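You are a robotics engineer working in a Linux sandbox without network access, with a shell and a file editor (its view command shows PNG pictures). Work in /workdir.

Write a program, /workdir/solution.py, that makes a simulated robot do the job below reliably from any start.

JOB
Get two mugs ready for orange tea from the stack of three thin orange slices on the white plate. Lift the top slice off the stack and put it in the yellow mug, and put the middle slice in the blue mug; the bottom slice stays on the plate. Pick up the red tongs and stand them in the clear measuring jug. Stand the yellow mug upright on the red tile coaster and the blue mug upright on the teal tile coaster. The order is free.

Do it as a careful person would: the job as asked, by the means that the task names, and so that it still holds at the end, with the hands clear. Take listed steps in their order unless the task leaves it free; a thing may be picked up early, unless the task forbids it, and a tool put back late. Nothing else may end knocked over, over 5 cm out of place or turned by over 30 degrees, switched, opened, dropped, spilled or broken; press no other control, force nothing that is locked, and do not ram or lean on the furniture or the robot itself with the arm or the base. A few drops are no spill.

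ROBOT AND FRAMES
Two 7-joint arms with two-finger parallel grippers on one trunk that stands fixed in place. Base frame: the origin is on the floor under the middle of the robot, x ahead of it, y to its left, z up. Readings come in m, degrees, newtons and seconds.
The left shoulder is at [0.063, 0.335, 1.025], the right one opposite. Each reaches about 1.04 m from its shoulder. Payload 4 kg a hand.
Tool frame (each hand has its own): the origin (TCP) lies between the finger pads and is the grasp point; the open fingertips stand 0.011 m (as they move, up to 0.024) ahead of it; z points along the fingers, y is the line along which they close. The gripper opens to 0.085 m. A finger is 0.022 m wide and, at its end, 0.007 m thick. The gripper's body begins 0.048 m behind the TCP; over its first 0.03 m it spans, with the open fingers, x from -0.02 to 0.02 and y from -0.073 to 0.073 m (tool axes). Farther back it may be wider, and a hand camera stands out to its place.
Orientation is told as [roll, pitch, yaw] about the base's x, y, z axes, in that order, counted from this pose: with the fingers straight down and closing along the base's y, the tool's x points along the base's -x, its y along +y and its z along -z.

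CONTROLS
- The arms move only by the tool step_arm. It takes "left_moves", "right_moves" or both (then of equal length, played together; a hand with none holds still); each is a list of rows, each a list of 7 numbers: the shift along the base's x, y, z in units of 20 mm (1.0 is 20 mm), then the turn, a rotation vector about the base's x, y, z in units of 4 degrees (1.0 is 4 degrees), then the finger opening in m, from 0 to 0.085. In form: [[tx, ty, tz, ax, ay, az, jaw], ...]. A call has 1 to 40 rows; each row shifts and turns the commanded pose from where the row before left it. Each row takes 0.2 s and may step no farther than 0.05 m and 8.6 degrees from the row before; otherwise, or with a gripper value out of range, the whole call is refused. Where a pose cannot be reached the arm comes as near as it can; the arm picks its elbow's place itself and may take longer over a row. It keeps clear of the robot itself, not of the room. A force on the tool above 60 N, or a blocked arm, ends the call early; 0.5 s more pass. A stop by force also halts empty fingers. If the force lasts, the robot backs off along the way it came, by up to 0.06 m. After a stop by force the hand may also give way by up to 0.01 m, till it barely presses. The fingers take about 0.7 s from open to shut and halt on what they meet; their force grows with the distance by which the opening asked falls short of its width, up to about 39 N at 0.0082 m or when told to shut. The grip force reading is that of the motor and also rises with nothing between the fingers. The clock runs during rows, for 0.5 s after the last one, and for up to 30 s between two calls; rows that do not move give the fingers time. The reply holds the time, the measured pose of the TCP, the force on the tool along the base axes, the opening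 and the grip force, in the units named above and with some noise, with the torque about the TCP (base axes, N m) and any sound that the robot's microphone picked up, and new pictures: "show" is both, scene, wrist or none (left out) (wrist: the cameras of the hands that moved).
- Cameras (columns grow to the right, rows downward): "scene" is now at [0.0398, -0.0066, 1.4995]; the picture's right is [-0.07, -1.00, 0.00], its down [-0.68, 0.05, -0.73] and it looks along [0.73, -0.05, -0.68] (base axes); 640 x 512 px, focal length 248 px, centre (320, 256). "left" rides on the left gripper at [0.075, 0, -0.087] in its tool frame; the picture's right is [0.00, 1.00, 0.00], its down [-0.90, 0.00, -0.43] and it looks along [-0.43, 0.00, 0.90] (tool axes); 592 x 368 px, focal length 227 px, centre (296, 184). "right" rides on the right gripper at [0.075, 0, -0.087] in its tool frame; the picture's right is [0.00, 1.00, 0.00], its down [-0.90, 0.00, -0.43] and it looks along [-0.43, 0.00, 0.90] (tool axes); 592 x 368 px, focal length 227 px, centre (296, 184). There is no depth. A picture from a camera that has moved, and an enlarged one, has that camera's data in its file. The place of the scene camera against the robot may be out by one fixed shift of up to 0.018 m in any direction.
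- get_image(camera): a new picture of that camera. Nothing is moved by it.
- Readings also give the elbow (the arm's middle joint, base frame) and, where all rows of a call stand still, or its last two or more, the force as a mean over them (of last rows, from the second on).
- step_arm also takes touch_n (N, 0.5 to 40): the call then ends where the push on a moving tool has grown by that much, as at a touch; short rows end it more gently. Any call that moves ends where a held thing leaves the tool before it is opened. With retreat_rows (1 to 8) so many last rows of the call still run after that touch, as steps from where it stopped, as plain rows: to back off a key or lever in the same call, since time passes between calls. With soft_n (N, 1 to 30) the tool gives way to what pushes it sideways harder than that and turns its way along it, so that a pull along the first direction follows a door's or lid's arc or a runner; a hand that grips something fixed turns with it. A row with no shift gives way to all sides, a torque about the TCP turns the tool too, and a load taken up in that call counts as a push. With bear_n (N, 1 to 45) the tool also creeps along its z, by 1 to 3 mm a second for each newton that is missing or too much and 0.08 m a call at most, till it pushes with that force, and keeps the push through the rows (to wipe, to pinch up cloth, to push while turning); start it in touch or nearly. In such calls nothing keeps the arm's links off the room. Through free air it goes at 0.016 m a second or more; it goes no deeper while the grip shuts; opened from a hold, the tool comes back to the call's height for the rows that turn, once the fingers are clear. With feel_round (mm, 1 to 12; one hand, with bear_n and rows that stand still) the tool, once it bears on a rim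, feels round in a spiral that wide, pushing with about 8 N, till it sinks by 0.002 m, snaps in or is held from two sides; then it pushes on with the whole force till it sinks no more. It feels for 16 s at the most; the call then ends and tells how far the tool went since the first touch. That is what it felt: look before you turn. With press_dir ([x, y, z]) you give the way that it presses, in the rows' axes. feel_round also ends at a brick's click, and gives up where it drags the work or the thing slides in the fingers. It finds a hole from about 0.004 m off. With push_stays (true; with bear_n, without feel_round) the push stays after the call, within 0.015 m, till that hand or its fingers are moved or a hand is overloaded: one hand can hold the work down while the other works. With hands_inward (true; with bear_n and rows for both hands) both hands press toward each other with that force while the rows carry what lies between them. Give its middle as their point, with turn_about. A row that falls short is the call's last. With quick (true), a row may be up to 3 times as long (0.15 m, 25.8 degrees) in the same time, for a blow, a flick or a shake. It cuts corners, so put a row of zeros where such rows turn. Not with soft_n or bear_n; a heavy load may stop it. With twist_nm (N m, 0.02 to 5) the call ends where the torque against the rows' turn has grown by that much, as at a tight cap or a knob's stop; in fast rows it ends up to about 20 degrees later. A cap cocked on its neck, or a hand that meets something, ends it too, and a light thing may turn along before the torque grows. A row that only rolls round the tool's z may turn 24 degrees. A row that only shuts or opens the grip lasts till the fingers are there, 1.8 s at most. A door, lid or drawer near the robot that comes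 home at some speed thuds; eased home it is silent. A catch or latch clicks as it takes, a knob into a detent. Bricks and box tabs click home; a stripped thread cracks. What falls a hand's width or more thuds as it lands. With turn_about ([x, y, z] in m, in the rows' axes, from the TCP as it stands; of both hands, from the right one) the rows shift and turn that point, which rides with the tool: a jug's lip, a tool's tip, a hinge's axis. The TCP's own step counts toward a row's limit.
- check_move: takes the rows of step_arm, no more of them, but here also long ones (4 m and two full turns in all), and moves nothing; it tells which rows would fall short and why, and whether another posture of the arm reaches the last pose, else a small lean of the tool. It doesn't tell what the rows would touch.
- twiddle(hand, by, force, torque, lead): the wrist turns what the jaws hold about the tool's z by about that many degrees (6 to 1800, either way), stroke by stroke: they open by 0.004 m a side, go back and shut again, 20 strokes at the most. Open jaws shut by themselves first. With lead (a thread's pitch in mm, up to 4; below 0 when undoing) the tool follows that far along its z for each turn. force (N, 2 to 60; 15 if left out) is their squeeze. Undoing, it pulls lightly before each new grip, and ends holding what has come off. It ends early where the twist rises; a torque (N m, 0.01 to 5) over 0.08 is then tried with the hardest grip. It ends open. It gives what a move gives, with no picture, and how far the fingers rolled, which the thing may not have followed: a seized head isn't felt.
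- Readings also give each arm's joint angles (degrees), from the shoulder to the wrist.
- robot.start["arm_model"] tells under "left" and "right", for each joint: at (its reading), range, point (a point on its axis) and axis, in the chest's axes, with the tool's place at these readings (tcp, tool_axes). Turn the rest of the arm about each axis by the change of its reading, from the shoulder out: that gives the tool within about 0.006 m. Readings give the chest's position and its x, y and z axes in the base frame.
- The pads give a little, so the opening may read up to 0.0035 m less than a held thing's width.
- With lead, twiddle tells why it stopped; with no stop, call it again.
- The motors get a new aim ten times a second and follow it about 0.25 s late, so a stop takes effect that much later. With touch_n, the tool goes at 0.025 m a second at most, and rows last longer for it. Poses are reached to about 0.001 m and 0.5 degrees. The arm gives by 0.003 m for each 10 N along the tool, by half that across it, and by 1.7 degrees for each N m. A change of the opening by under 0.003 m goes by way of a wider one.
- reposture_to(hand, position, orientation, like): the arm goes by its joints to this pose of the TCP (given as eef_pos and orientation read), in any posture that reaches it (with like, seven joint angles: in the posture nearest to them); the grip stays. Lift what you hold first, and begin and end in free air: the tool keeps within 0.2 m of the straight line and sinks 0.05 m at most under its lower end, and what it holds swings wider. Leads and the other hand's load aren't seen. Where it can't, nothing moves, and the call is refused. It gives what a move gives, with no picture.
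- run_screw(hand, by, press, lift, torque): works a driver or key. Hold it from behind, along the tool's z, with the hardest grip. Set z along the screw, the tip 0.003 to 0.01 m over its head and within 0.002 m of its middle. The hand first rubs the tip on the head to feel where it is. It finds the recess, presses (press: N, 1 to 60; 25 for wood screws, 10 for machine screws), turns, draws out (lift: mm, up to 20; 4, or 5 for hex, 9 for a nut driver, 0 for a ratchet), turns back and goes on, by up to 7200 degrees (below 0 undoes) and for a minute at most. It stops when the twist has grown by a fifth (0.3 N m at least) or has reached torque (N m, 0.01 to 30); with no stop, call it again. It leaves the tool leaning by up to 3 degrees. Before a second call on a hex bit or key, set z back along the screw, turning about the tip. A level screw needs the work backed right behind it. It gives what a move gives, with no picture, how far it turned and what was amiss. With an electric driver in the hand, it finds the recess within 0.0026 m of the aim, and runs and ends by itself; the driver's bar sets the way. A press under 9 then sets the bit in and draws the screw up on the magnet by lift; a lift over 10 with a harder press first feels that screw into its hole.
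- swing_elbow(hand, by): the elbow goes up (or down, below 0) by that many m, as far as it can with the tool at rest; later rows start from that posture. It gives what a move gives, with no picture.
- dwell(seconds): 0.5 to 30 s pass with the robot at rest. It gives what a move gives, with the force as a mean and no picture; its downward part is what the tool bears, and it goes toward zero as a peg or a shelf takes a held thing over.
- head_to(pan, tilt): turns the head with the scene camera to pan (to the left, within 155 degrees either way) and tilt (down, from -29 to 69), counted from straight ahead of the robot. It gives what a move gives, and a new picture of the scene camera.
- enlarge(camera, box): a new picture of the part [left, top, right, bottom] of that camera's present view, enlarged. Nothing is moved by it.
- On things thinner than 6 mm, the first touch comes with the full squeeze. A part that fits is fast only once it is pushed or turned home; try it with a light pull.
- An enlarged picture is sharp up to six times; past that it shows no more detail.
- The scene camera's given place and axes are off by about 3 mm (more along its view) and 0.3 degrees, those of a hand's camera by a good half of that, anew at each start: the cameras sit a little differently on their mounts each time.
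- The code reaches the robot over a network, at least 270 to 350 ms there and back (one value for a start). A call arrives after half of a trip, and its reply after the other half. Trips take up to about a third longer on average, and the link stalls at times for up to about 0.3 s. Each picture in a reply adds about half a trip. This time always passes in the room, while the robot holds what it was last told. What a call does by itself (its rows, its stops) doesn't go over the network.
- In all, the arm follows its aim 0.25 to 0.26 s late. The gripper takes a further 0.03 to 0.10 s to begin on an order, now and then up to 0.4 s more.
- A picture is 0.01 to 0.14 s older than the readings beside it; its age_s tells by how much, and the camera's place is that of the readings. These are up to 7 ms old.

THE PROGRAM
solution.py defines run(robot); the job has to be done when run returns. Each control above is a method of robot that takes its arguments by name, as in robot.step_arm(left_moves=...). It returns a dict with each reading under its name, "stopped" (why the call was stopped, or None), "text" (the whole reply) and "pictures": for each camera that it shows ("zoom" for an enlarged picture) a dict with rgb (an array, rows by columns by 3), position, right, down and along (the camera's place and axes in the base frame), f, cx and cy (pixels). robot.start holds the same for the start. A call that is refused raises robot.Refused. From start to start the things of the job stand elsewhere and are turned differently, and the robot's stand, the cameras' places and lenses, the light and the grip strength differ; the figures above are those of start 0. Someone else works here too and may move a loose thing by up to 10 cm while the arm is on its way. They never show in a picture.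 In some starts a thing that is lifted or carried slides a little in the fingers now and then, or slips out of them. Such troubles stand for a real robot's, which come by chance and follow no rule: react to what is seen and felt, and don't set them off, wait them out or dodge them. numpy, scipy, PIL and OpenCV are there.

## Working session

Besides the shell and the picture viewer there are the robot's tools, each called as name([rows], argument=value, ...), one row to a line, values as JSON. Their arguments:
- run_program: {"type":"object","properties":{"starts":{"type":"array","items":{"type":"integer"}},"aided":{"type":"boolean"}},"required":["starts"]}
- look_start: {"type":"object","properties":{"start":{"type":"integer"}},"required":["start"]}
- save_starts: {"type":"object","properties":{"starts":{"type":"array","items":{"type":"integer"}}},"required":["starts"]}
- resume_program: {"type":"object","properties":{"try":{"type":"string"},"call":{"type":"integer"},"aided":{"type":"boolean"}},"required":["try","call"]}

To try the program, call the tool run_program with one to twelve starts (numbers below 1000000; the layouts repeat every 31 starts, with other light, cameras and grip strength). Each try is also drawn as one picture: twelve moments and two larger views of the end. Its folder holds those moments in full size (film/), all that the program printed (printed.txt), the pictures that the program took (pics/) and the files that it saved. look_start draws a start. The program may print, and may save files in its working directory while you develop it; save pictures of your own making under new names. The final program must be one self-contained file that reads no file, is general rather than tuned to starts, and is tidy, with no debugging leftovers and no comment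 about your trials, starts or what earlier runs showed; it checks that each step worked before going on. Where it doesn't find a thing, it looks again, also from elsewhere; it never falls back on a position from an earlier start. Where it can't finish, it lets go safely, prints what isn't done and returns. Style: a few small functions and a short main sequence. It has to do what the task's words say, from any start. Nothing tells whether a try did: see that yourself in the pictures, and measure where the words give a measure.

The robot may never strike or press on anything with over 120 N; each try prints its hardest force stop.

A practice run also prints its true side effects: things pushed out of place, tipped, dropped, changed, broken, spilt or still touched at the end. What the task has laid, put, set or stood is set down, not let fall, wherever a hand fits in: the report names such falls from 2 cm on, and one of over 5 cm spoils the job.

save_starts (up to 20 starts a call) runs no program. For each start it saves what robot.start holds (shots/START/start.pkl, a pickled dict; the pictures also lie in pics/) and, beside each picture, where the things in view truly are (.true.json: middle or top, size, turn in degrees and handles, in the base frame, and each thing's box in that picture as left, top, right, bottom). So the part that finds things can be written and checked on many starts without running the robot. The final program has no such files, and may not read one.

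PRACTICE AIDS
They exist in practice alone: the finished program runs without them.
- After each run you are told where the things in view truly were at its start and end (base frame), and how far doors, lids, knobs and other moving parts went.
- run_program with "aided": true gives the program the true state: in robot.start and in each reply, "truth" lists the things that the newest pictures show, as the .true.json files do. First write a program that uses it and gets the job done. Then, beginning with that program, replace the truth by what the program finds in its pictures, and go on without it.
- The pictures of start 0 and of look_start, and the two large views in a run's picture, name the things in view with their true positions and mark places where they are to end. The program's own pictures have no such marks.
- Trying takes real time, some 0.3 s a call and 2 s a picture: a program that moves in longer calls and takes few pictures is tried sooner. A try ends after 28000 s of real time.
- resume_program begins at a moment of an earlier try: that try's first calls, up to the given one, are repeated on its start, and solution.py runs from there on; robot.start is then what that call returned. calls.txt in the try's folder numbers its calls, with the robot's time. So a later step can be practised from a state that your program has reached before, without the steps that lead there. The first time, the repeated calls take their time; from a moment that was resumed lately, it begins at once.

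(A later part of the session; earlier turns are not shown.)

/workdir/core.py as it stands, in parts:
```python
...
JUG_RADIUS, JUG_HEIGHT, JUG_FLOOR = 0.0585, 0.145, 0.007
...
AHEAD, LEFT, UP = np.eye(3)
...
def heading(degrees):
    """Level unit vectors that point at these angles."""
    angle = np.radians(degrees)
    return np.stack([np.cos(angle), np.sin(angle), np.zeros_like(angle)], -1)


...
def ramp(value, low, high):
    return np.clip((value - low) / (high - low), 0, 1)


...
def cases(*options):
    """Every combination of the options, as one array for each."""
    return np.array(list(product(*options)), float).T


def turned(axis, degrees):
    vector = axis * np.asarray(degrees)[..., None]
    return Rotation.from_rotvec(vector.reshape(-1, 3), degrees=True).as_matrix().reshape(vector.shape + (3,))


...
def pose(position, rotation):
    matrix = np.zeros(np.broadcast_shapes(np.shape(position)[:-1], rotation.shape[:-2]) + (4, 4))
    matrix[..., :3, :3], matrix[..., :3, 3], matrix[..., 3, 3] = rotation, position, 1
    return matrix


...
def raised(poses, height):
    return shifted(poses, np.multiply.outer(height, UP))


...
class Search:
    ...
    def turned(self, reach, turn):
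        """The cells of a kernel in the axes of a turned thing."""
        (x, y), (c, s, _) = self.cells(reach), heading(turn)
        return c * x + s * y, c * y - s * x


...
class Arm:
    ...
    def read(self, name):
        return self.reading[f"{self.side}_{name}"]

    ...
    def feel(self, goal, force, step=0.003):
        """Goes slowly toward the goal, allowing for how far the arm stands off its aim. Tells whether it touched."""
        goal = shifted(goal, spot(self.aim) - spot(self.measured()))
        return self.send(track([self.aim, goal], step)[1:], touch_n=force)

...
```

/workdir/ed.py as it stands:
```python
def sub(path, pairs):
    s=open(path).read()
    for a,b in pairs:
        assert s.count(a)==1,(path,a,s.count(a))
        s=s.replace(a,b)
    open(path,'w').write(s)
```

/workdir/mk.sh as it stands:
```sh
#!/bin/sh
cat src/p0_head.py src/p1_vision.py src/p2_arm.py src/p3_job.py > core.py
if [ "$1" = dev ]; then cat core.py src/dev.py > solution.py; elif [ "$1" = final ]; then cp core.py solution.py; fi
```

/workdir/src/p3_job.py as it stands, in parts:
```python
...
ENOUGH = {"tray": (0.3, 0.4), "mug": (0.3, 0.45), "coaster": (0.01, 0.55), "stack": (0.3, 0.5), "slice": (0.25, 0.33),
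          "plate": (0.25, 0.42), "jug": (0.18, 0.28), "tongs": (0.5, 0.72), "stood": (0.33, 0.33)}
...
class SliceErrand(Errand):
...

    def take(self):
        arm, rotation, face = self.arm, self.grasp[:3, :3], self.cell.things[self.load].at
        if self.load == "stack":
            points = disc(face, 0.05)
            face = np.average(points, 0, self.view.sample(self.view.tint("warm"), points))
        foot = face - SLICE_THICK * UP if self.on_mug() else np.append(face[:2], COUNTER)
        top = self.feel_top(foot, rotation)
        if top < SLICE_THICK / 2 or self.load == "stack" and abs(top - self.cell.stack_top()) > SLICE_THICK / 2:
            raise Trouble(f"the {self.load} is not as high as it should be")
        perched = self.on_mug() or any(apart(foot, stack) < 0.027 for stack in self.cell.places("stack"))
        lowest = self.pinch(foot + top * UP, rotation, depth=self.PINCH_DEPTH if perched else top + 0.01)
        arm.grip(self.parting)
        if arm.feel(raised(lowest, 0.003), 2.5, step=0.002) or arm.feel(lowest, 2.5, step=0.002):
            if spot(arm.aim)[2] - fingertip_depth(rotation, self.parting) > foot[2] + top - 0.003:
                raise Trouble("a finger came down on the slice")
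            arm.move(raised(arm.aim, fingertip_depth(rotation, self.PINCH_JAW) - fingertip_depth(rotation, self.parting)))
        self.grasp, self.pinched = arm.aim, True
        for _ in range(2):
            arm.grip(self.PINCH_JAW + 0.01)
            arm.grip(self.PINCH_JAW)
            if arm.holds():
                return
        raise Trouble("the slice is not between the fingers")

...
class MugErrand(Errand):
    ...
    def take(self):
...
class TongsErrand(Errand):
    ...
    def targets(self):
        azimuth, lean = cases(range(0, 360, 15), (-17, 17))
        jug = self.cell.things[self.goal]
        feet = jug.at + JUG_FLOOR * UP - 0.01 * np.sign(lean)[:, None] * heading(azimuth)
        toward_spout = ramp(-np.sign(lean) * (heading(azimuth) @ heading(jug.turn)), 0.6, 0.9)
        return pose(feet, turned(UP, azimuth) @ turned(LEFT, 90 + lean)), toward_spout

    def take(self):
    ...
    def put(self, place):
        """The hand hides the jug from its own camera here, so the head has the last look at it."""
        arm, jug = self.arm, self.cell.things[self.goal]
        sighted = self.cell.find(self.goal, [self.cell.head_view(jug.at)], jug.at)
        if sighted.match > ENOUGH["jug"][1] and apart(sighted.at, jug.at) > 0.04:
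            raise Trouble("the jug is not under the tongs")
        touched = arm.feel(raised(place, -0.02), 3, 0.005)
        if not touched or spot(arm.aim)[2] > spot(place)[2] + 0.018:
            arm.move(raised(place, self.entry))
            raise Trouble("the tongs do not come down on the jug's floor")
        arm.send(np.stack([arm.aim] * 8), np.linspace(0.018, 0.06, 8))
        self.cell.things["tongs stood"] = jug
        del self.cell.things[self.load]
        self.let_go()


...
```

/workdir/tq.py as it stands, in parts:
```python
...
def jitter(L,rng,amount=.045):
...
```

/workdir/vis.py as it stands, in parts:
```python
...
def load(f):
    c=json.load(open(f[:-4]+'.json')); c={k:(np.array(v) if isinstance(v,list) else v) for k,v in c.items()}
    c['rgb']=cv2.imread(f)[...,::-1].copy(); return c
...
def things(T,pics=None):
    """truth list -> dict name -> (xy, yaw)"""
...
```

```bash
cd /workdir && cat > pv.py <<'E'
import glob,re,numpy as np
rows=[]
for f in sorted(glob.glob('runs/0*/log.txt')):
    L=open(f).read().split('\n'); ing=False; t0=None; cur=None; place=None; lift=None; jug=[]; g=0; n=0
    for l in L:
        if l.startswith('ERRAND'): ing='tongs' in l; t0=None; lift=None; jug=[]; plan=None
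        if not ing: continue
        if l.strip().startswith('PLAN'): plan=l.split(']')[1].strip()[:-5]
        m=re.match(r'(\d+) t\d+ [lr] .* jaw (\S+) w (\S+) g (\d+)',l)
        if m: g=int(m[4]) if float(m[2])==0 else 0; w=m[3]
        m=re.search(r'T tongs \[([^\]]*)\] yaw (\S+) tilt (\S+) .*tool \[([^\]]*)\]',l)
        if m:
            cur=(np.array(m[4].split(),float),float(m[3]),float(m[1].split(',')[2]))
            if cur[2]<.895: t0=cur
            elif lift is None and g: lift=cur; gg=g; ww=w
        if 'F jug' in l and lift is not None: jug.append(re.search(r'm0\.\d+ d\[\S+ \S+',l)[0] if 'd[' in l else '')
        if 'enlarge' in l: jug.append('H:')
        if lift is not None and re.match(r'\d+ t\d+ [lr] (3\d|40) touch',l) and t0 is not None:
            print(f[5:-8],plan,'g',gg,'w',ww,'lift tilt',lift[1],'tilt at jug',cur[1],'moved',np.round(cur[0]-t0[0]),' '.join(dict.fromkeys(jug))); ing=False
E
python3 pv.py | cut -c1-190
```

```text
007_start0 az16 t25 xaz16 g 39 w 0.0148 lift tilt 0.0 tilt at jug 107.0 moved [ 1. -1. -1.] m0.42 d[0.5 -1.0
007_start0 az16 t25 xaz16 g 39 w 0.0147 lift tilt 0.0 tilt at jug 110.0 moved [-2. -0.  5.] m0.39 d[1.0 -1.0
007_start0 az15 t25 xaz15 g 39 w 0.0148 lift tilt 0.0 tilt at jug 107.0 moved [ 0. -1. -0.] m0.42 d[1.0 -1.0
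007_start0 az16 t25 xaz16 g 39 w 0.0151 lift tilt 0.0 tilt at jug 113.0 moved [-6. -0.  9.] m0.43 d[0.5 -1.0
007_start0 az14 t25 xaz14 g 39 w 0.0151 lift tilt 0.0 tilt at jug 107.0 moved [-0. -0.  0.] m0.60 d[1.0 -1.5
007_start2 az29 t25 xaz29 g 24 w 0.0109 lift tilt 0.0 tilt at jug 73.0 moved [ 0. -1.  0.] m0.37 d[45.0 -42.0
007_start2 az29 t15 xaz29 g 24 w 0.0109 lift tilt 0.0 tilt at jug 73.0 moved [-0.  0. -0.] m0.33 d[2.0 2.0
007_start4 az17 t50 xaz-119 g 35 w 0.0053 lift tilt 25.0 tilt at jug 73.0 moved [-8. -7. -9.] 
007_start9 az6 t25 xaz6 g 30 w 0.0141 lift tilt 0.0 tilt at jug 77.0 moved [-2.  0.  7.] 
008_start10 az-47 t25 xaz-47 g 22 w 0.0140 lift tilt 0.0 tilt at jug 74.0 moved [-0.  0.  1.] m0.16 d[-130.0 -133.5 H: m0.35 d[-8.5 -11.0
008_start11 az63 t43 xaz-68 g 35 w 0.0153 lift tilt 21.0 tilt at jug 119.0 moved [15. -3. 16.] m0.12 d[48.5 136.0 H: m0.35 d[-8.0 -2.0
008_start2 az29 t25 xaz29 g 24 w 0.0109 lift tilt 0.0 tilt at jug 73.0 moved [1. 0. 0.] m0.36 d[1.0 1.0 H: m0.33 d[-17.5 -15.0
008_start3 az108 t15 xaz-72 g 33 w 0.0137 lift tilt 0.0 tilt at jug 73.0 moved [-0.  0. -1.] H: m0.38 d[-5.0 -10.0
008_start5 az21 t25 xaz21 g 42 w 0.0106 lift tilt 0.0 tilt at jug 73.0 moved [ 0. -0.  0.] m0.47 d[3.5 1.0 H: m0.42 d[-5.0 -10.0
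008_start6 az2 t15 xaz2 g 21 w 0.0110 lift tilt 0.0 tilt at jug 73.0 moved [-0.  1.  0.] m0.11 d[-62.5 88.5 H: m0.25 d[-12.5 0.0
008_start7 az-4 t25 xaz-4 g 28 w 0.0095 lift tilt 0.0 tilt at jug 107.0 moved [0. 0. 0.] m0.25 d[-1.0 -3.5 H:
008_start8 az26 t25 xaz26 g 33 w 0.0098 lift tilt 0.0 tilt at jug 107.0 moved [1. 1. 0.] m0.30 d[-1.5 1.5 H: m0.29 d[-13.5 -1.5
008_start9 az5 t25 xaz5 g 30 w 0.0144 lift tilt 0.0 tilt at jug 74.0 moved [-1. -1.  0.] m0.17 d[-107.5 -73.5 H: m0.36 d[2.0 -4.0
009_start0 az16 t25 xaz16 g 37 w 0.0130 lift tilt 0.0 tilt at jug 114.0 moved [-6. -1.  6.] m0.33 d[1.0 0.0 H: m0.33 d[2.5 -5.0
009_start1 az-90 t25 xaz90 g 31 w 0.0112 lift tilt 0.0 tilt at jug 73.0 moved [-1.  0. -0.] m0.21 d[8.0 -2.0 H: m0.44 d[-21.0 -15.5
009_start11 az-58 t28 xaz89 g 38 w 0.0109 lift tilt 19.0 tilt at jug 87.0 moved [-2. -0. 16.] m0.46 d[2.5 3.0 H: m0.32 d[-8.0 -4.0
009_start12 az-53 t25 xaz-53 g 24 w 0.0134 lift tilt 0.0 tilt at jug 77.0 moved [-2.  2.  4.] m0.34 d[3.0 2.5 H: m0.38 d[-4.0 -14.5
009_start13 az-88 t27 xaz-65 g 37 w 0.0131 lift tilt 9.0 tilt at jug 73.0 moved [0. 2. 0.] m0.39 d[3.0 -4.0 H: m0.43 d[-14.5 2.5
009_start15 az-49 t16 xaz-75 g 36 w 0.0105 lift tilt 7.0 tilt at jug 107.0 moved [ 0. -1.  1.] H:
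009_start16 az67 t35 xaz67 g 22 w 0.0133 lift tilt 0.0 tilt at jug 108.0 moved [-0.  0.  1.] m0.23 d[3.5 1.0 H: m0.40 d[-14.0 -8.0
009_start17 az-44 t24 xaz81 g 43 w 0.0128 lift tilt 18.0 tilt at jug 73.0 moved [ 0. -0. -1.] H: m0.28 d[-6.0 -5.5
009_start18 az-91 t25 xaz89 g 28 w 0.0132 lift tilt 0.0 tilt at jug 73.0 moved [ 0. -1.  1.] H: m0.44 d[3.0 -9.0
009_start19 az-47 t25 xaz-47 g 34 w 0.0133 lift tilt 0.0 tilt at jug 76.0 moved [-2. -1.  3.] m0.42 d[0.0 0.5 H: m0.36 d[-11.5 -12.5
009_start4 az29 t55 xaz42 g 38 w 0.0091 lift tilt 6.0 tilt at jug 107.0 moved [-0. -0. -1.] m0.41 d[2.0 0.5 H: m0.30 d[-15.5 -5.5
010_start12 az-53 t25 xaz-53 g 24 w 0.0133 lift tilt 0.0 tilt at jug 104.0 moved [ 8.  0. -2.] m0.18 d[2.0 -2.5 H: m0.16 d[102.5 -111.5
010_start12 az-53 t35 xaz127 g 23 w 0.0131 lift tilt 0.0 tilt at jug 73.0 moved [-0.  1. -0.] m0.28 d[1.0 4.5 H: m0.31 d[-2.5 -11.5
010_start14 az-61 t46 xaz101 g 24 w 0.0132 lift tilt 9.0 tilt at jug 73.0 moved [ 0.  0. -0.] m0.39 d[2.0 -1.0 H: m0.33 d[-12.5 3.0
010_start34 az88 t27 xaz-68 g 43 w 0.0131 lift tilt 9.0 tilt at jug 75.0 moved [ 2. -1.  2.] m0.11 d[-2.0 -9.0 m0.11 d[-81.0 -133.5 H: m0.37 d[-4.0 -0.5
010_start36 az21 t25 xaz21 g 19 w 0.0110 lift tilt 0.0 tilt at jug 73.0 moved [ 0. -1.  0.] m0.49 d[3.5 1.0 H: m0.30 d[-18.0 0.5
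010_start37 az-2 t25 xaz-2 g 22 w 0.0108 lift tilt 0.0 tilt at jug 74.0 moved [ 3. -1.  6.] m0.25 d[0.5 1.0 H: m0.12 d[73.0 80.5
010_start37 az-3 t25 xaz-3 g 20 w 0.0109 lift tilt 0.0 tilt at jug 74.0 moved [2. 1. 6.] m0.41 d[1.0 0.5 H: m0.11 d[-48.0 -20.0
010_start37 az-4 t25 xaz-4 g 22 w 0.0111 lift tilt 9.0 tilt at jug 82.0 moved [-1. -0.  4.] m0.25 d[1.5 0.0 H: m0.30 d[-7.5 -8.0
010_start39 az26 t25 xaz26 g 28 w 0.0108 lift tilt 0.0 tilt at jug 107.0 moved [0. 0. 0.] m0.45 d[2.0 1.0 H: m0.31 d[-11.5 -1.5
010_start41 az-47 t25 xaz-47 g 40 w 0.0129 lift tilt 0.0 tilt at jug 112.0 moved [-15.   2.  14.] m0.29 d[1.5 -2.0 H: m0.36 d[-7.5 7.0
010_start41 az-46 t5 xaz-46 g 40 w 0.0131 lift tilt 0.0 tilt at jug 73.0 moved [0. 1. 0.] m0.30 d[5.5 -5.0 H: m0.34 d[-11.0 8.5
010_start44 az88 t16 xaz-66 g 30 w 0.0112 lift tilt 6.0 tilt at jug 73.0 moved [-0.  2.  0.] m0.12 d[-2.5 0.0 H: m0.33 d[-12.5 1.5
010_start46 az-49 t16 xaz-75 g 35 w 0.0110 lift tilt 6.0 tilt at jug 107.0 moved [0. 1. 0.] m0.11 d[-137.0 96.5 H: m0.20 d[-5.0 2.0
010_start7 az-3 t25 xaz-3 g 27 w 0.0109 lift tilt 0.0 tilt at jug 73.0 moved [-0.  0.  0.] H: m0.33 d[-22.5 -18.5
010_start9 az5 t25 xaz5 g 28 w 0.0131 lift tilt 0.0 tilt at jug 73.0 moved [1. 0. 1.] m0.25 d[4.5 -1.5 m0.22 d[-84.0 75.5 H:
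018_start12 az-53 t25 xaz-53 g 24 w 0.0129 lift tilt 0.0 tilt at jug 107.0 moved [0. 1. 1.] m0.25 d[-7.0 -1.0 H: m0.16 d[133.0 -83.0
018_start33 az28 t25 xaz28 g 37 w 0.0114 lift tilt 0.0 tilt at jug 73.0 moved [ 0. -0.  0.] m0.44 d[2.0 -1.5 H: m0.36 d[-9.5 -13.0
018_start35 az30 t55 xaz43 g 38 w 0.0093 lift tilt 7.0 tilt at jug 107.0 moved [-0. -0. -0.] m0.36 d[5.5 -5.5 H: m0.35 d[-9.5 6.0
018_start37 az-2 t25 xaz-2 g 22 w 0.0108 lift tilt 0.0 tilt at jug 90.0 moved [-5. -1. 10.] m0.37 d[1.0 0.5 H: m0.25 d[-9.5 -6.5
018_start38 az-4 t25 xaz-4 g 32 w 0.0111 lift tilt 0.0 tilt at jug 73.0 moved [-1. -1.  0.] H: m0.36 d[-4.0 -14.0
018_start40 az5 t25 xaz5 g 22 w 0.0124 lift tilt 14.0 tilt at jug 90.0 moved [-6.  0.  8.] m0.40 d[0.5 0.5 H: m0.47 d[-5.5 -9.0
018_start41 az-48 t25 xaz-48 g 40 w 0.0131 lift tilt 0.0 tilt at jug 73.0 moved [0. 2. 0.] m0.42 d[2.0 0.5 H: m0.34 d[-6.5 3.5
018_start42 az-58 t28 xaz89 g 38 w 0.0108 lift tilt 12.0 tilt at jug 73.0 moved [ 0.  0. -1.] m0.28 d[2.0 -2.0 H: m0.34 d[-20.0 -9.0
018_start46 az-49 t16 xaz-75 g 33 w 0.0110 lift tilt 6.0 tilt at jug 107.0 moved [-1. -1.  0.] H: m0.20 d[-5.0 2.5
018_start47 az67 t35 xaz67 g 24 w 0.0134 lift tilt 0.0 tilt at jug 107.0 moved [0. 0. 0.] m0.17 d[1.0 3.0 H: m0.36 d[-9.5 -2.5
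018_start48 az-44 t24 xaz81 g 36 w 0.0134 lift tilt 18.0 tilt at jug 73.0 moved [-0. -0.  0.] H: m0.35 d[-5.5 -0.5
018_start9 az5 t25 xaz5 g 27 w 0.0129 lift tilt 12.0 tilt at jug 89.0 moved [-6.  0.  9.] m0.11 d[3.0 -6.5 m0.11 d[45.0 64.0 H: m0.33 d[1.5 -3.5
029_start33 az4 t12 xaz70 g 37 w 0.0141 lift tilt 10.0 tilt at jug 74.0 moved [-0.  0.  1.] H: m0.33 d[-8.0 -13.5
030_start62 az16 t25 xaz16 g 28 w 0.0134 lift tilt 0.0 tilt at jug 107.0 moved [ 6. -1.  1.] m0.40 d[0.0 1.0 H: m0.35 d[-11.0 -3.5
030_start63 az-90 t25 xaz90 g 26 w 0.0115 lift tilt 0.0 tilt at jug 73.0 moved [-1. -0.  0.] m0.27 d[1.0 0.0 H: m0.44 d[-5.0 -1.0
030_start65 az-72 t25 xaz-72 g 43 w 0.0107 lift tilt 0.0 tilt at jug 73.0 moved [ 0. -0.  1.] m0.26 d[-1.0 -1.0 H: m0.42 d[-1.5 -10.5
030_start66 az29 t55 xaz42 g 29 w 0.0092 lift tilt 7.0 tilt at jug 107.0 moved [-0.  0. -1.] m0.38 d[0.5 1.5 H: m0.31 d[-7.0 -7.5
030_start67 az21 t25 xaz21 g 26 w 0.0091 lift tilt 0.0 tilt at jug 74.0 moved [-0.  2.  0.] H: m0.17 d[74.0 144.0
030_start69 az-3 t25 xaz-3 g 38 w 0.0108 lift tilt 0.0 tilt at jug 73.0 moved [-0. -2.  0.] H: m0.34 d[-16.0 -15.5
030_start70 az26 t25 xaz26 g 40 w 0.0109 lift tilt 0.0 tilt at jug 107.0 moved [1. 1. 0.] m0.43 d[4.5 1.5 H: m0.36 d[-12.0 0.5
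030_start75 az63 t16 xaz-91 g 37 w 0.0113 lift tilt 6.0 tilt at jug 73.0 moved [-5.  2.  5.] m0.23 d[-3.5 3.0 H: m0.34 d[-8.5 -6.5
030_start76 az-61 t46 xaz101 g 30 w 0.0133 lift tilt 9.0 tilt at jug 73.0 moved [-0.  1. -0.] m0.11 d[83.5 -107.5 H: m0.32 d[-9.0 -7.5
030_start79 az-44 t24 xaz81 g 39 w 0.0136 lift tilt 13.0 tilt at jug 73.0 moved [0. 0. 2.] H: m0.27 d[-20.0 -9.5
030_start80 az-91 t15 xaz-91 g 35 w 0.0131 lift tilt 0.0 tilt at jug 77.0 moved [-3.  1.  4.] H: m0.32 d[-6.5 -4.0
030_start81 az-46 t25 xaz-46 g 30 w 0.0134 lift tilt 0.0 tilt at jug 73.0 moved [ 0. -0.  1.] m0.40 d[0.5 0.5 H: m0.24 d[-7.0 -14.5
032_start100 az-3 t25 xaz-3 g 26 w 0.0107 lift tilt 0.0 tilt at jug 73.0 moved [0. 0. 0.] H: m0.35 d[-13.0 -12.0
032_start102 az5 t15 xaz5 g 24 w 0.0132 lift tilt 0.0 tilt at jug 73.0 moved [0. 1. 0.] m0.23 d[6.5 -6.5 H: m0.38 d[-13.5 -9.5
032_start103 az-48 t25 xaz-48 g 23 w 0.0132 lift tilt 0.0 tilt at jug 74.0 moved [-0.  0.  0.] H: m0.35 d[-15.5 -6.5
032_start104 az-58 t28 xaz89 g 31 w 0.0113 lift tilt 12.0 tilt at jug 73.0 moved [ 0.  0. -0.] m0.18 d[4.0 -1.0 H: m0.34 d[-17.0 -4.0
032_start105 az-53 t25 xaz-53 g 25 w 0.0132 lift tilt 0.0 tilt at jug 107.0 moved [-0.  0.  0.] m0.30 d[0.5 -0.5 H: m0.24 d[-3.5 -2.0
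032_start107 az-59 t46 xaz-77 g 24 w 0.0130 lift tilt 9.0 tilt at jug 75.0 moved [-3.  0.  3.] m0.45 d[4.0 -4.0 H: m0.34 d[-8.0 -1.0
032_start108 az-49 t16 xaz-75 g 43 w 0.0108 lift tilt 6.0 tilt at jug 107.0 moved [ 4. -0.  3.] H: m0.21 d[-8.5 -13.0
032_start67 az21 t25 xaz21 g 25 w 0.0107 lift tilt 0.0 tilt at jug 73.0 moved [-0.  0.  0.] m0.49 d[-2.0 -1.5 H: m0.32 d[-8.5 -1.5
032_start75 az-70 t15 xaz-70 g 35 w 0.0131 lift tilt 12.0 tilt at jug 123.0 moved [-4. -1. 11.] m0.27 d[1.0 3.0 H: m0.13 d[55.5 -76.0
032_start75 az-88 t27 xaz-65 g 37 w 0.0131 lift tilt 9.0 tilt at jug 104.0 moved [ 2.  1. -4.] m0.27 d[0.0 0.0 H: m0.13 d[120.0 27.5
032_start96 az-72 t25 xaz-72 g 24 w 0.0109 lift tilt 0.0 tilt at jug 74.0 moved [ 2. -1.  4.] m0.28 d[1.0 -1.0 H: m0.35 d[-11.0 0.0
032_start97 az34 t55 xaz34 g 21 w 0.0092 lift tilt 9.0 tilt at jug 116.0 moved [-10.   1.   5.] m0.37 d[0.5 1.0 H: m0.35 d[-10.5 -6.5
032_start99 az-2 t25 xaz-2 g 37 w 0.0108 lift tilt 0.0 tilt at jug 73.0 moved [ 0. -1. -0.] m0.46 d[2.5 1.5 H: m0.25 d[-17.0 -4.5
```

```bash
cd /workdir && python3 - <<'E'
from ed import sub
sub('src/p3_job.py',[('''        azimuth, lean = cases(range(0, 360, 15), (-17, 17))
        jug = self.cell.things[self.goal]
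        feet = jug.at + JUG_FLOOR * UP - 0.01 * np.sign(lean)[:, None] * heading(azimuth)
        toward_spout = ramp(-np.sign(lean) * (heading(azimuth) @ heading(jug.turn)), 0.6, 0.9)
        return pose(feet, turned(UP, azimuth) @ turned(LEFT, 90 + lean)), toward_spout
''','''        """Leaning a little to one side or the other, and aimed so that tongs that sag in the fingers still go in."""
        azimuth, lean = cases(range(0, 360, 15), (-17, 12))
        jug = self.cell.things[self.goal]
        feet = jug.at + JUG_FLOOR * UP + np.where(lean < 0, 0.018, 0.01)[:, None] * heading(azimuth)
        toward_spout = ramp(-np.sign(lean) * (heading(azimuth) @ heading(jug.turn)), 0.6, 0.9)
        return pose(feet, turned(UP, azimuth) @ turned(LEFT, 90 + lean)), toward_spout + 1.5 * (lean > 0)
'''),('''if sighted.match > ENOUGH["jug"][1] and''','''if sighted.match > ENOUGH["jug"][0] and'''),
('''arm.feel(raised(place, -0.02), 3, 0.005)''','''arm.feel(raised(place, -0.027), 3, 0.005)''')])
E
cat tq.py | head -70; python3 tq.py | grep -i "tongs\|!!!" | cut -c1-200 > /tmp/old.txt; ./mk.sh dev; python3 tq.py | grep -i "tongs\|!!!" | cut -c1-200 > /tmp/new.txt; paste -d'\n' /tmp/old.txt /tmp/new.txt
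```

```text
"""planner + IK replica on known and jittered layouts"""
import pickle,core as S,numpy as np,time,sys,ik
from tp import Fake,desc
def raise_elbow(q):
    q=np.radians(q); G=ik.fk(q)[0]
    for _ in range(25):
        T,ps,ax=ik.fk(q); J=np.vstack([np.cross(ax,T[:3,3]-ps).T,ax.T]); n=np.linalg.svd(J)[2][-1]
        g=sum(np.cross(ax[i],ps[3]-ps[i])[2]*n[i] for i in range(3))
        if abs(g)<.02: break
        q=ik.solve(np.clip(q+.08*n*np.sign(g),ik.LIM[:,0],ik.LIM[:,1]),G)[0]
    return np.degrees(q)
class Sim:
    def __init__(s,arm): s.arm=arm; s.q=np.array(S.REST_JOINTS,float); s.e=0; s.gap=9; s.Q=[]
    def fine(s,stops,boxes):
        a=s.arm; P=S.track([a.aim,*stops],.004); P=np.concatenate([S.blend(P[:-1],P[1:],np.full(len(P)-1,f)) for f in (0,.33,.66)]); balls=np.vstack([S.hand_body(a.jaw),a.load])
        c=S.margins(S.carried(P,balls),balls[:,3],boxes)*.03+.001; e=S.margins(S.carried(np.array([a.aim,stops[-1]]),balls),balls[:,3],boxes).min(0)*.03+.001
        return c.min(), (c.min(0)-e.clip(max=.025)).min()
    def go(s,stops,boxes):
        Q,e=ik.follow(s.q,list(stops),.03,s.arm.side); s.q=Q[-1]; s.e=max(s.e,e); s.Q+=list(Q); s.arm.aim=stops[-1]
        for q in Q[::2]:
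            ps=ik.fk(np.radians(q))[1]; pts=np.vstack([np.linspace(ps[1],ps[3],5),np.linspace(ps[3],ps[5],5)])*[1,1 if s.arm.side=='left' else -1,1]
            s.gap=min(s.gap,S.gaps(pts,boxes).min()-.055)
def trial(L,tag,quiet=False):
    cell=S.Cell.__new__(S.Cell); cell.arms=[S.Arm(Fake(),h) for h in('left','right')]; cell.filled=set()
    cell.things={k:S.Thing(v[0].copy(),v[1]) for k,v in L.items()}
    slices=[S.SliceErrand(cell,'stack',m,'') for m in S.MUGS]; mugs=[S.MugErrand(cell,m,c,'') for m,c in zip(S.MUGS,S.COASTERS)]
    mugs.sort(key=lambda e:-cell.things[e.goal].at[0]); ways=[]
    for e in slices+mugs+[S.TongsErrand(cell,'tongs','jug','')]:
        t=time.time(); e.tries=1
        for a in cell.arms: a.aim=a.rest; a.load=a.load[:0]; a.jaw=.085
        arm,pl=min(((a,e.plan(a)) for a in cell.arms),key=lambda c:c[1][0]); cost,g,arm.jaw,e.held=pl; e.arm=arm; sim=Sim(arm)
        msg=''
        try:
            if cost>=50: raise S.Trouble('no plan')
            B=cell.boxes(); sim.go(arm.route(S.aloft(e.standoff(g)),B),B); sim.q=raise_elbow(sim.q)
            sim.go([e.standoff(g),g,S.raised(g,e.lift)],B); arm.jaw={'S':.055,'M':.078,'T':.014}[type(e).__name__[0]]
            arm.load=np.c_[S.carried(e.held,e.body),e.body[:,3]]; p=e.best_place(); B=cell.boxes(e.load); a0=arm.aim
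            w=arm.route(S.raised(p,e.entry),B); W=S.spot(np.concatenate([a0[None],w])); ln=np.linalg.norm(np.diff(W,axis=0),axis=1).sum(); ways.append(W)
            cl=sim.fine(w,B)
            sim.go([*w,p,e.retreat(p),S.aloft(e.retreat(p))],B)
            fr=g@e.held; Q=np.array(sim.Q)
            msg='%s | %s rise %.2f len %.2f xmin %.2f'%(desc(g),desc(p),W[:,2].max()-W[0,2],ln,W[1:3,0].min())
            if isinstance(e,S.SliceErrand): cell.filled.add(e.goal); cell.things['stack'].at[2]-=.008
            elif isinstance(e,S.MugErrand): f=p@e.held; cell.things[e.load]=S.Thing(S.spot(f),S.bearing(f[:3,0]))
            else:
                msg+=' tips' if fr[:3,0]@S.heading(cell.things['tongs'].turn)>0 else ' HINGE'
                msg+=' roll %.0f'%np.degrees(np.arcsin(g[2,1]))
                cell.things['tongs stood']=cell.things['jug']; del cell.things['tongs']
            msg+=' | J2 %.0f J3 %.0f J5 %.0f J6 %.0f J7 %.0f gap %.2f'%(Q[:,1].max(),abs(Q[:,2]).max(),abs(Q[:,4]).max(),Q[:,5].min(),abs(Q[:,6]).max(),sim.gap)
            msg+=' clear %.3f %.3f %.1fs'%(*cl,time.time()-t)
            if cl[1]<-.008: msg+=' !!! clear'
            if sim.e>.002: msg+=' !!! short %.3f'%sim.e
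            if sim.gap<.02: msg+=' !!! link'
            sim.e=0; sim.gap=9
            arm.load=arm.load[:0]; arm.jaw=.085; B=cell.boxes(); sim.go(arm.route(arm.rest.copy(),B),B)
            if sim.e>.002: msg+=' (back short)'
            if sim.gap<.02: msg+=' !!! link back'
        except S.Trouble as x: msg+=' !!! '+str(x)
        if not quiet or '!!!' in msg: print(tag,e.load[:6],e.goal[:6],arm.side[0],'%.1f'%cost,msg,flush=True)
    return ways
def jitter(L,rng,amount=.045):
    for _ in range(500):
        M={k:(v[0].copy(),v[1]) for k,v in L.items()}
        for k in M:
            if k in('tray','stack'): continue
            d=np.append(rng.uniform(-amount,amount,2),0); M[k]=(M[k][0]+d,rng.uniform(-180,180) if k!='plate' else 0.)
            if k=='plate': M['stack']=(M['stack'][0]+d,0.)
        ok=all(M[k][0][0]>lo for k,lo in(('jug',.46),('yellow mug',.44),('blue mug',.44),('plate',.5))) and all(v[0][0]<1.0 for v in M.values())
        x,y=np.mgrid[.35:1.15:.01,-.6:.6:.01]; pts=np.stack([x,y,0*x],-1).reshape(-1,3); n=0
        for k,v in M.items():
0 tongs jug l 2.1 az  16 t 25 r  -0 | az -60 t 82 r 180 rise 0.28 len 0.53 xmin 0.54 tips roll 0 | J2 47 J3 26 J5 77 J6 30 J7 63 gap 0.14 clear 0.039 0.014 1.3s
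0 tongs jug l 2.2 az  16 t 25 r  -0 | az  60 t 48 r 180 rise 0.29 len 0.54 xmin 0.57 tips roll 0 | J2 47 J3 24 J5 55 J6 30 J7 92 gap 0.15 clear 0.034 0.009 1.3s
1 tongs jug l 2.8 az -90 t 25 r 180 | az -60 t 48 r  -0 rise 0.29 len 0.56 xmin 0.46 HINGE roll -0 | J2 49 J3 23 J5 48 J6 34 J7 114 gap 0.11 clear 0.026 0.001 1.2s
1 tongs jug l 2.8 az -90 t 25 r 180 | az -60 t 48 r  -0 rise 0.29 len 0.56 xmin 0.45 HINGE roll -0 | J2 49 J3 22 J5 48 J6 34 J7 115 gap 0.11 clear 0.025 -0.000 1.3s
2 tongs jug l 2.6 az  29 t 25 r   0 | az -75 t 48 r 180 rise 0.29 len 0.41 xmin 0.46 HINGE roll 0 | J2 35 J3 13 J5 45 J6 34 J7 78 gap 0.14 clear 0.035 0.010 1.4s
2 tongs jug l 2.7 az  29 t 25 r   0 | az -75 t 48 r 180 rise 0.29 len 0.41 xmin 0.46 HINGE roll 0 | J2 35 J3 13 J5 45 J6 34 J7 78 gap 0.14 clear 0.035 0.010 1.3s
3 tongs jug l 2.6 az -72 t 25 r   0 | az  90 t 48 r-180 rise 0.29 len 0.38 xmin 0.45 HINGE roll 0 | J2 39 J3 42 J5 49 J6 29 J7 90 gap 0.12 clear 0.033 0.008 1.5s
3 tongs jug l 2.6 az -72 t 25 r   0 | az  75 t 48 r 180 rise 0.29 len 0.39 xmin 0.46 HINGE roll 0 | J2 39 J3 42 J5 53 J6 29 J7 90 gap 0.12 clear 0.034 0.009 1.3s
4 tongs jug l 4.7 az  34 t 55 r   0 | az  45 t 52 r 180 rise 0.33 len 0.73 xmin 0.47 HINGE roll 0 | J2 70 J3 29 J5 56 J6 29 J7 88 gap 0.07 clear 0.039 0.014 1.4s !!! the left arm finds no free way
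4 tongs jug l 5.1 az  28 t 45 r  -9 | az -75 t 28 r-180 rise 0.33 len 0.79 xmin 0.52 HINGE roll 6 | J2 68 J3 18 J5 29 J6 29 J7 132 gap 0.10 clear 0.039 0.014 1.5s
5 tongs jug l 2.5 az  21 t 25 r  -0 | az -75 t 48 r 180 rise 0.29 len 0.67 xmin 0.45 HINGE roll 0 | J2 40 J3 10 J5 49 J6 30 J7 97 gap 0.14 clear 0.026 0.001 1.3s
5 tongs jug l 2.5 az  21 t 25 r  -0 | az -75 t 48 r 180 rise 0.29 len 0.54 xmin 0.49 HINGE roll 0 | J2 40 J3 9 J5 45 J6 30 J7 82 gap 0.14 clear 0.039 0.014 1.4s
6 tongs jug l 3.0 az  -3 t 25 r   0 | az -90 t 48 r-180 rise 0.29 len 0.54 xmin 0.58 HINGE roll 0 | J2 44 J3 16 J5 44 J6 30 J7 106 gap 0.14 clear 0.027 0.002 1.2s
6 tongs jug l 2.9 az  -3 t 25 r   0 | az -90 t 48 r-180 rise 0.29 len 0.54 xmin 0.58 HINGE roll 0 | J2 43 J3 15 J5 44 J6 30 J7 105 gap 0.14 clear 0.026 0.001 1.8s
7 tongs jug l 2.9 az  -3 t 25 r   0 | az -60 t 48 r 180 rise 0.29 len 0.58 xmin 0.55 HINGE roll 0 | J2 41 J3 15 J5 50 J6 30 J7 91 gap 0.18 clear 0.025 0.000 1.3s
7 tongs jug l 2.9 az  -3 t 25 r   0 | az -60 t 48 r 180 rise 0.29 len 0.87 xmin 0.43 HINGE roll 0 | J2 41 J3 14 J5 51 J6 30 J7 101 gap 0.18 clear 0.029 0.004 2.0s
8 tongs jug l 2.7 az  26 t 25 r   0 | az -75 t 82 r 180 rise 0.28 len 0.52 xmin 0.45 HINGE roll 0 | J2 45 J3 25 J5 71 J6 29 J7 63 gap 0.11 clear 0.020 0.000 1.4s
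8 tongs jug l 2.9 az  26 t 25 r   0 | az  45 t 48 r-180 rise 0.29 len 0.59 xmin 0.52 HINGE roll 0 | J2 47 J3 29 J5 61 J6 29 J7 86 gap 0.17 clear 0.020 0.000 1.8s
9 tongs jug l 2.3 az   5 t 25 r  -0 | az  90 t 48 r-180 rise 0.29 len 0.52 xmin 0.54 tips roll 0 | J2 36 J3 23 J5 55 J6 30 J7 89 gap 0.15 clear 0.024 -0.001 1.3s
9 tongs jug l 2.3 az   5 t 25 r  -0 | az  90 t 48 r-180 rise 0.29 len 0.51 xmin 0.53 tips roll 0 | J2 36 J3 23 J5 55 J6 30 J7 89 gap 0.15 clear 0.024 -0.001 1.7s
10 tongs jug l 2.0 az -47 t 25 r   0 | az  60 t 48 r 180 rise 0.29 len 0.58 xmin 0.56 tips roll 0 | J2 47 J3 32 J5 54 J6 30 J7 95 gap 0.13 clear 0.029 0.004 1.2s
10 tongs jug l 2.0 az -47 t 25 r   0 | az  60 t 48 r 180 rise 0.29 len 0.41 xmin 0.51 tips roll 0 | J2 42 J3 32 J5 53 J6 30 J7 84 gap 0.14 clear 0.028 0.003 2.0s
11 tongs jug l 4.7 az -66 t 37 r-157 | az -45 t 38 r  -0 rise 0.30 len 0.54 xmin 0.55 HINGE roll 14 | J2 60 J3 36 J5 30 J6 34 J7 86 gap 0.11 clear 0.001 0.000 1.2s
11 tongs jug l 4.7 az -66 t 37 r-157 | az -45 t 38 r  -0 rise 0.30 len 0.54 xmin 0.54 HINGE roll 14 | J2 60 J3 36 J5 30 J6 34 J7 86 gap 0.11 clear 0.001 0.000 1.9s
12 tongs jug l 2.0 az -53 t 25 r   0 | az  60 t 82 r-180 rise 0.28 len 0.50 xmin 0.44 tips roll 0 | J2 43 J3 34 J5 72 J6 29 J7 64 gap 0.11 clear 0.037 0.012 1.2s
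12 tongs jug l 2.2 az -53 t 25 r   0 | az -75 t 48 r 180 rise 0.29 len 0.41 xmin 0.48 tips roll 0 | J2 43 J3 34 J5 48 J6 29 J7 79 gap 0.11 clear 0.029 0.004 2.0s
13 tongs jug l 3.1 az -69 t 15 r   0 | az  45 t 92 r 180 rise 0.28 len 0.45 xmin 0.45 tips roll 0 | J2 46 J3 35 J5 82 J6 29 J7 71 gap 0.11 clear 0.022 -0.000 1.2s
13 tongs jug l 3.5 az -69 t 15 r   0 | az -75 t 58 r 180 rise 0.29 len 0.35 xmin 0.49 tips roll 0 | J2 41 J3 35 J5 57 J6 29 J7 80 gap 0.11 clear 0.022 -0.000 2.5s
14 tongs jug l 4.3 az -61 t 46 r-167 | az  15 t 28 r  -0 rise 0.30 len 0.44 xmin 0.67 tips roll 9 | J2 65 J3 26 J5 42 J6 33 J7 99 gap 0.05 clear 0.027 0.002 1.4s
14 tongs jug l 4.2 az -61 t 46 r-167 | az  15 t 28 r  -0 rise 0.30 len 0.44 xmin 0.66 tips roll 9 | J2 65 J3 26 J5 42 J6 33 J7 99 gap 0.05 clear 0.027 0.002 2.5s
15 tongs jug l 3.8 az -49 t 16 r  25 | az  60 t 92 r 180 rise 0.28 len 0.63 xmin 0.55 HINGE roll -7 | J2 54 J3 35 J5 83 J6 29 J7 88 gap 0.10 clear 0.018 0.000 1.2s
15 tongs jug l 4.2 az  45 t 11 r 118 | az -45 t 68 r  -0 rise 0.29 len 0.56 xmin 0.53 tips roll -9 | J2 55 J3 72 J5 46 J6 30 J7 115 gap 0.18 clear 0.018 0.000 1.9s
16 tongs jug l 2.5 az  67 t 35 r  -0 | az -45 t 72 r 180 rise 0.29 len 0.83 xmin 0.48 tips roll 0 | J2 58 J3 19 J5 71 J6 30 J7 98 gap 0.20 clear 0.026 0.001 1.3s
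16 tongs jug l 2.7 az  67 t 35 r  -0 | az  90 t 38 r 180 rise 0.30 len 0.47 xmin 0.48 tips roll 0 | J2 58 J3 19 J5 41 J6 30 J7 86 gap 0.20 clear 0.026 0.001 1.3s
17 tongs jug l 5.0 az -61 t 31 r-142 | az -75 t 48 r  -0 rise 0.31 len 0.94 xmin 0.55 tips roll 19 | J2 60 J3 66 J5 48 J6 33 J7 85 gap 0.11 clear 0.035 0.010 1.4s
17 tongs jug l 5.0 az -61 t 31 r-142 | az -75 t 48 r  -0 rise 0.31 len 0.93 xmin 0.55 tips roll 19 | J2 60 J3 66 J5 48 J6 33 J7 85 gap 0.11 clear 0.035 0.010 1.5s
18 tongs jug l 2.3 az -91 t 15 r   0 | az  60 t 58 r-180 rise 0.29 len 0.57 xmin 0.58 tips roll 0 | J2 53 J3 43 J5 63 J6 30 J7 91 gap 0.17 clear 0.030 0.005 1.2s
18 tongs jug l 2.3 az -91 t 15 r   0 | az  60 t 58 r-180 rise 0.29 len 0.57 xmin 0.58 tips roll 0 | J2 53 J3 43 J5 62 J6 30 J7 90 gap 0.17 clear 0.025 0.000 1.3s
19 tongs jug l 2.2 az -46 t 25 r   0 | az  60 t 48 r 180 rise 0.29 len 0.41 xmin 0.58 tips roll 0 | J2 47 J3 31 J5 52 J6 29 J7 91 gap 0.10 clear 0.035 0.010 1.2s
19 tongs jug l 2.2 az -46 t 25 r   0 | az  60 t 48 r 180 rise 0.29 len 0.42 xmin 0.58 tips roll 0 | J2 47 J3 31 J5 52 J6 29 J7 90 gap 0.10 clear 0.035 0.010 1.2s
```

```bash
cd /workdir && tail -12 tq.py; (python3 tq.py j 0 40 | grep -i "tongs\|!!!" | cut -c1-200 > /tmp/old.txt) ; python3 - <<'E'
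from ed import sub
s=open('src/p3_job.py').read()
a=s.index('        """Leaning a little to one side'); b=s.index('    def take(self):\n        arm, tongs')
s=s[:a]+'''        """Leaning back toward the hand, their foot beyond the jug's middle: so they go in even if they sag in the fingers."""
        azimuth, jug = np.arange(0, 360, 15.0), self.cell.things[self.goal]
        feet = jug.at + JUG_FLOOR * UP + 0.018 * heading(azimuth)
        toward_spout = ramp(heading(azimuth) @ heading(jug.turn), 0.6, 0.9)
        return pose(feet, turned(UP, azimuth) @ turned(LEFT, 73)), toward_spout

'''+s[b:]
open('src/p3_job.py','w').write(s)
E
./mk.sh dev; python3 tq.py j 0 40 | grep -i "tongs\|!!!" | cut -c1-200 > /tmp/new.txt; wc -l /tmp/old.txt /tmp/new.txt; diff /tmp/old.txt /tmp/new.txt | sed 's/[0-9.]*s$//' | cut -c1-200 | head -30
```

```text
            if k=='stack': continue
            b=S.boxes_of({k:S.Thing(*v)}); b[:,7]=-1; n=n+(S.gaps(pts,b).min(1)<.012)
        if ok and n.max()<=1: return M
if __name__=='__main__':
    L=pickle.load(open('layouts.pkl','rb'))
    if sys.argv[1:2]==['j']:
        for seed in range(int(sys.argv[2]),int(sys.argv[3])):
            rng=np.random.default_rng(seed); M=jitter(L[list(L)[seed%len(L)]],rng)
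            if M: trial(M,'j%d'%seed)
    else:
        for s in L:
            if len(sys.argv)<2 or str(s) in sys.argv: trial(L[s],s)
   40 /tmp/old.txt
   40 /tmp/new.txt
   80 total
1,16c1,16
< j0 tongs jug l 2.2 az -28 t 25 r  -0 | az  60 t 48 r 180 rise 0.29 len 0.66 xmin 0.57 tips roll 0 | J2 50 J3 24 J5 58 J6 30 J7 90 gap 0.13 clear 0.027 0.002 
< j1 tongs jug l 2.7 az  22 t 25 r   0 | az -60 t 48 r 180 rise 0.29 len 0.42 xmin 0.50 HINGE roll 0 | J2 31 J3 11 J5 50 J6 30 J7 83 gap 0.19 clear 0.035 0.010 
< j2 tongs jug l 2.7 az  40 t 25 r  -0 | az  90 t 48 r-180 rise 0.29 len 0.40 xmin 0.47 HINGE roll 0 | J2 36 J3 28 J5 54 J6 34 J7 75 gap 0.14 clear 0.022 0.000 
< j3 tongs jug l 2.4 az  71 t 35 r 180 | az -60 t 38 r  -0 rise 0.30 len 0.39 xmin 0.50 HINGE roll -0 | J2 43 J3 24 J5 48 J6 30 J7 101 gap 0.22 clear 0.035 0.010 
< j4 tongs jug r 240.1  !!! no plan
< j5 tongs jug l 2.6 az  55 t 25 r  -0 | az -75 t 48 r 180 rise 0.29 len 0.45 xmin 0.48 HINGE roll 0 | J2 51 J3 10 J5 46 J6 30 J7 80 gap 0.16 clear 0.025 0.000 
< j6 tongs jug l 2.4 az -24 t 25 r  -0 | az -90 t 48 r 180 rise 0.29 len 0.57 xmin 0.47 tips roll 0 | J2 38 J3 30 J5 44 J6 32 J7 94 gap 0.12 clear 0.039 0.014 
< j7 tongs jug l 2.9 az -23 t 25 r   0 | az -60 t 48 r 180 rise 0.29 len 0.61 xmin 0.53 HINGE roll 0 | J2 41 J3 22 J5 48 J6 30 J7 87 gap 0.19 clear 0.026 0.001 
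< j8 tongs jug l 2.6 az  21 t 25 r   0 | az -90 t 48 r-180 rise 0.29 len 0.62 xmin 0.59 HINGE roll 0 | J2 44 J3 25 J5 40 J6 29 J7 111 gap 0.15 clear 0.034 0.009 
< j9 tongs jug l 2.6 az -17 t 25 r  -0 | az  90 t 48 r 180 rise 0.29 len 0.58 xmin 0.45 HINGE roll 0 | J2 44 J3 20 J5 54 J6 30 J7 83 gap 0.16 clear 0.031 0.006 
< j10 tongs jug l 2.0 az -16 t 25 r  -0 | az  60 t 48 r-180 rise 0.29 len 0.62 xmin 0.55 tips roll 0 | J2 43 J3 33 J5 55 J6 30 J7 96 gap 0.15 clear 0.030 0.005 
< j11 tongs jug l 5.7 az -22 t 19 r  75 | az  60 t 68 r-180 rise 0.29 len 0.56 xmin 0.55 tips roll -19 | J2 51 J3 37 J5 66 J6 30 J7 84 gap 0.15 clear 0.023 -0.000 
< j12 tongs jug l 2.7 az  29 t 25 r   0 | az  75 t 48 r-180 rise 0.29 len 0.41 xmin 0.52 HINGE roll 0 | J2 41 J3 22 J5 54 J6 30 J7 83 gap 0.15 clear 0.029 0.004 
< j13 tongs jug l 2.7 az -72 t 15 r   0 | az  60 t 58 r 180 rise 0.29 len 0.37 xmin 0.52 HINGE roll 0 | J2 48 J3 33 J5 61 J6 29 J7 80 gap 0.12 clear 0.026 0.001 
< j14 tongs jug l 5.2 az -55 t 48 r-155 | az  15 t 28 r  -0 rise 0.30 len 0.39 xmin 0.67 tips roll 19 | J2 64 J3 16 J5 35 J6 33 J7 94 gap 0.03 clear 0.025 0.000 
< j15 tongs jug l 2.4 az -57 t 25 r   0 | az -60 t 48 r 180 rise 0.29 len 0.56 xmin 0.54 tips roll 0 | J2 47 J3 36 J5 53 J6 30 J7 96 gap 0.09 clear 0.029 0.004 
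---
> j0 tongs jug l 2.2 az -28 t 25 r  -0 | az  60 t 48 r 180 rise 0.29 len 0.66 xmin 0.57 tips roll 0 | J2 50 J3 24 J5 58 J6 30 J7 90 gap 0.13 clear 0.027 0.002 
> j1 tongs jug l 2.7 az  22 t 25 r   0 | az -60 t 48 r 180 rise 0.29 len 0.42 xmin 0.50 HINGE roll 0 | J2 31 J3 11 J5 50 J6 30 J7 83 gap 0.19 clear 0.035 0.010 
> j2 tongs jug l 2.7 az  40 t 25 r  -0 | az  90 t 48 r-180 rise 0.29 len 0.40 xmin 0.47 HINGE roll 0 | J2 36 J3 28 J5 54 J6 34 J7 75 gap 0.14 clear 0.022 0.000 
> j3 tongs jug l 2.4 az  71 t 35 r 180 | az -60 t 38 r  -0 rise 0.30 len 0.39 xmin 0.50 HINGE roll -0 | J2 43 J3 24 J5 48 J6 30 J7 101 gap 0.22 clear 0.035 0.010 
> j4 tongs jug l 241.4  !!! no plan
> j5 tongs jug l 2.6 az  55 t 25 r  -0 | az -75 t 48 r 180 rise 0.29 len 0.45 xmin 0.48 HINGE roll 0 | J2 51 J3 10 J5 46 J6 30 J7 80 gap 0.16 clear 0.025 0.000 
> j6 tongs jug l 2.4 az -24 t 25 r  -0 | az -90 t 48 r 180 rise 0.29 len 0.57 xmin 0.47 tips roll 0 | J2 38 J3 30 J5 44 J6 32 J7 94 gap 0.12 clear 0.039 0.014 
> j7 tongs jug l 2.9 az -23 t 25 r   0 | az -60 t 48 r 180 rise 0.29 len 0.61 xmin 0.53 HINGE roll 0 | J2 41 J3 22 J5 48 J6 30 J7 87 gap 0.19 clear 0.026 0.001 
> j8 tongs jug l 2.6 az  21 t 25 r   0 | az -90 t 48 r-180 rise 0.29 len 0.62 xmin 0.59 HINGE roll 0 | J2 44 J3 25 J5 40 J6 29 J7 111 gap 0.15 clear 0.034 0.009 
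> j9 tongs jug l 2.6 az -17 t 25 r  -0 | az  90 t 48 r 180 rise 0.29 len 0.58 xmin 0.45 HINGE roll 0 | J2 44 J3 20 J5 54 J6 30 J7 83 gap 0.16 clear 0.031 0.006 
> j10 tongs jug l 2.0 az -16 t 25 r  -0 | az  60 t 48 r-180 rise 0.29 len 0.62 xmin 0.55 tips roll 0 | J2 43 J3 33 J5 55 J6 30 J7 96 gap 0.15 clear 0.030 0.005 
> j11 tongs jug l 5.7 az -22 t 19 r  75 | az  60 t 68 r-180 rise 0.29 len 0.56 xmin 0.55 tips roll -19 | J2 51 J3 37 J5 66 J6 30 J7 84 gap 0.15 clear 0.023 -0.000 
```

```bash
cd /workdir && sed -i 's/[0-9.]*s$//' /tmp/old.txt /tmp/new.txt; diff /tmp/old.txt /tmp/new.txt | cut -c1-170; grep '!!!' /tmp/new.txt | cut -c1-200; python3 - <<'E'
import pickle,numpy as np,tq
L=pickle.load(open('layouts.pkl','rb'))
for seed in (4,24):
    M=tq.jitter(L[list(L)[seed%len(L)]],np.random.default_rng(seed)); print(seed,M['tongs'])
for s in L: print(s, np.round(L[s]['tongs'][0][:2],2), round(L[s]['tongs'][1]), end=' | ')
E
```

```text
5c5
< j4 tongs jug r 240.1  !!! no plan
---
> j4 tongs jug l 241.4  !!! no plan
35c35
< j34 tongs jug l 5.8 az   4 t 36 r -12 | az  45 t 67 r 180 rise 0.29 len 0.70 xmin 0.66 HINGE roll 7 | J2 61 J3 8 J5 73 J6 30 J7 86 gap 0.11 clear 0.037 0.012 
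---
> j34 tongs jug l 11.1 az  15 t 37 r 157 | az -45 t 38 r  -0 rise 0.30 len 0.57 xmin 0.72 HINGE roll -14 | J2 66 J3 47 J5 65 J6 34 J7 109 gap 0.13 clear 0.010 -0.000 
j4 tongs jug l 241.4  !!! no plan
4 (array([0.9890362 , 0.23835166, 0.875     ]), -101.88719048808177)
24 (array([0.95010655, 0.21854376, 0.875     ]), 58.34905586476904)
0 [0.78 0.14] 16 | 1 [0.66 0.29] 90 | 2 [0.69 0.38] -151 | 3 [0.62 0.28] 108 | 4 [0.97 0.24] -146 | 5 [0.74 0.3 ] -159 | 6 [0.75 0.26] 177 | 7 [ 0.64 -0.03] 177 | 8 [0.78 0.33] -154 | 9 [0.74 0.3 ] 5 | 10 [0.73 0.14] -47 | 11 [0.81 0.15] 95 | 12 [0.72 0.26] -53 | 13 [0.65 0.24] -69 | 14 [0.87 0.09] -70 | 15 [0.73 0.43] 107 | 16 [0.79 0.38] 67 | 17 [0.81 0.19] -95 | 18 [0.61 0.13] -91 | 19 [0.76 0.3 ] -46 | 
```

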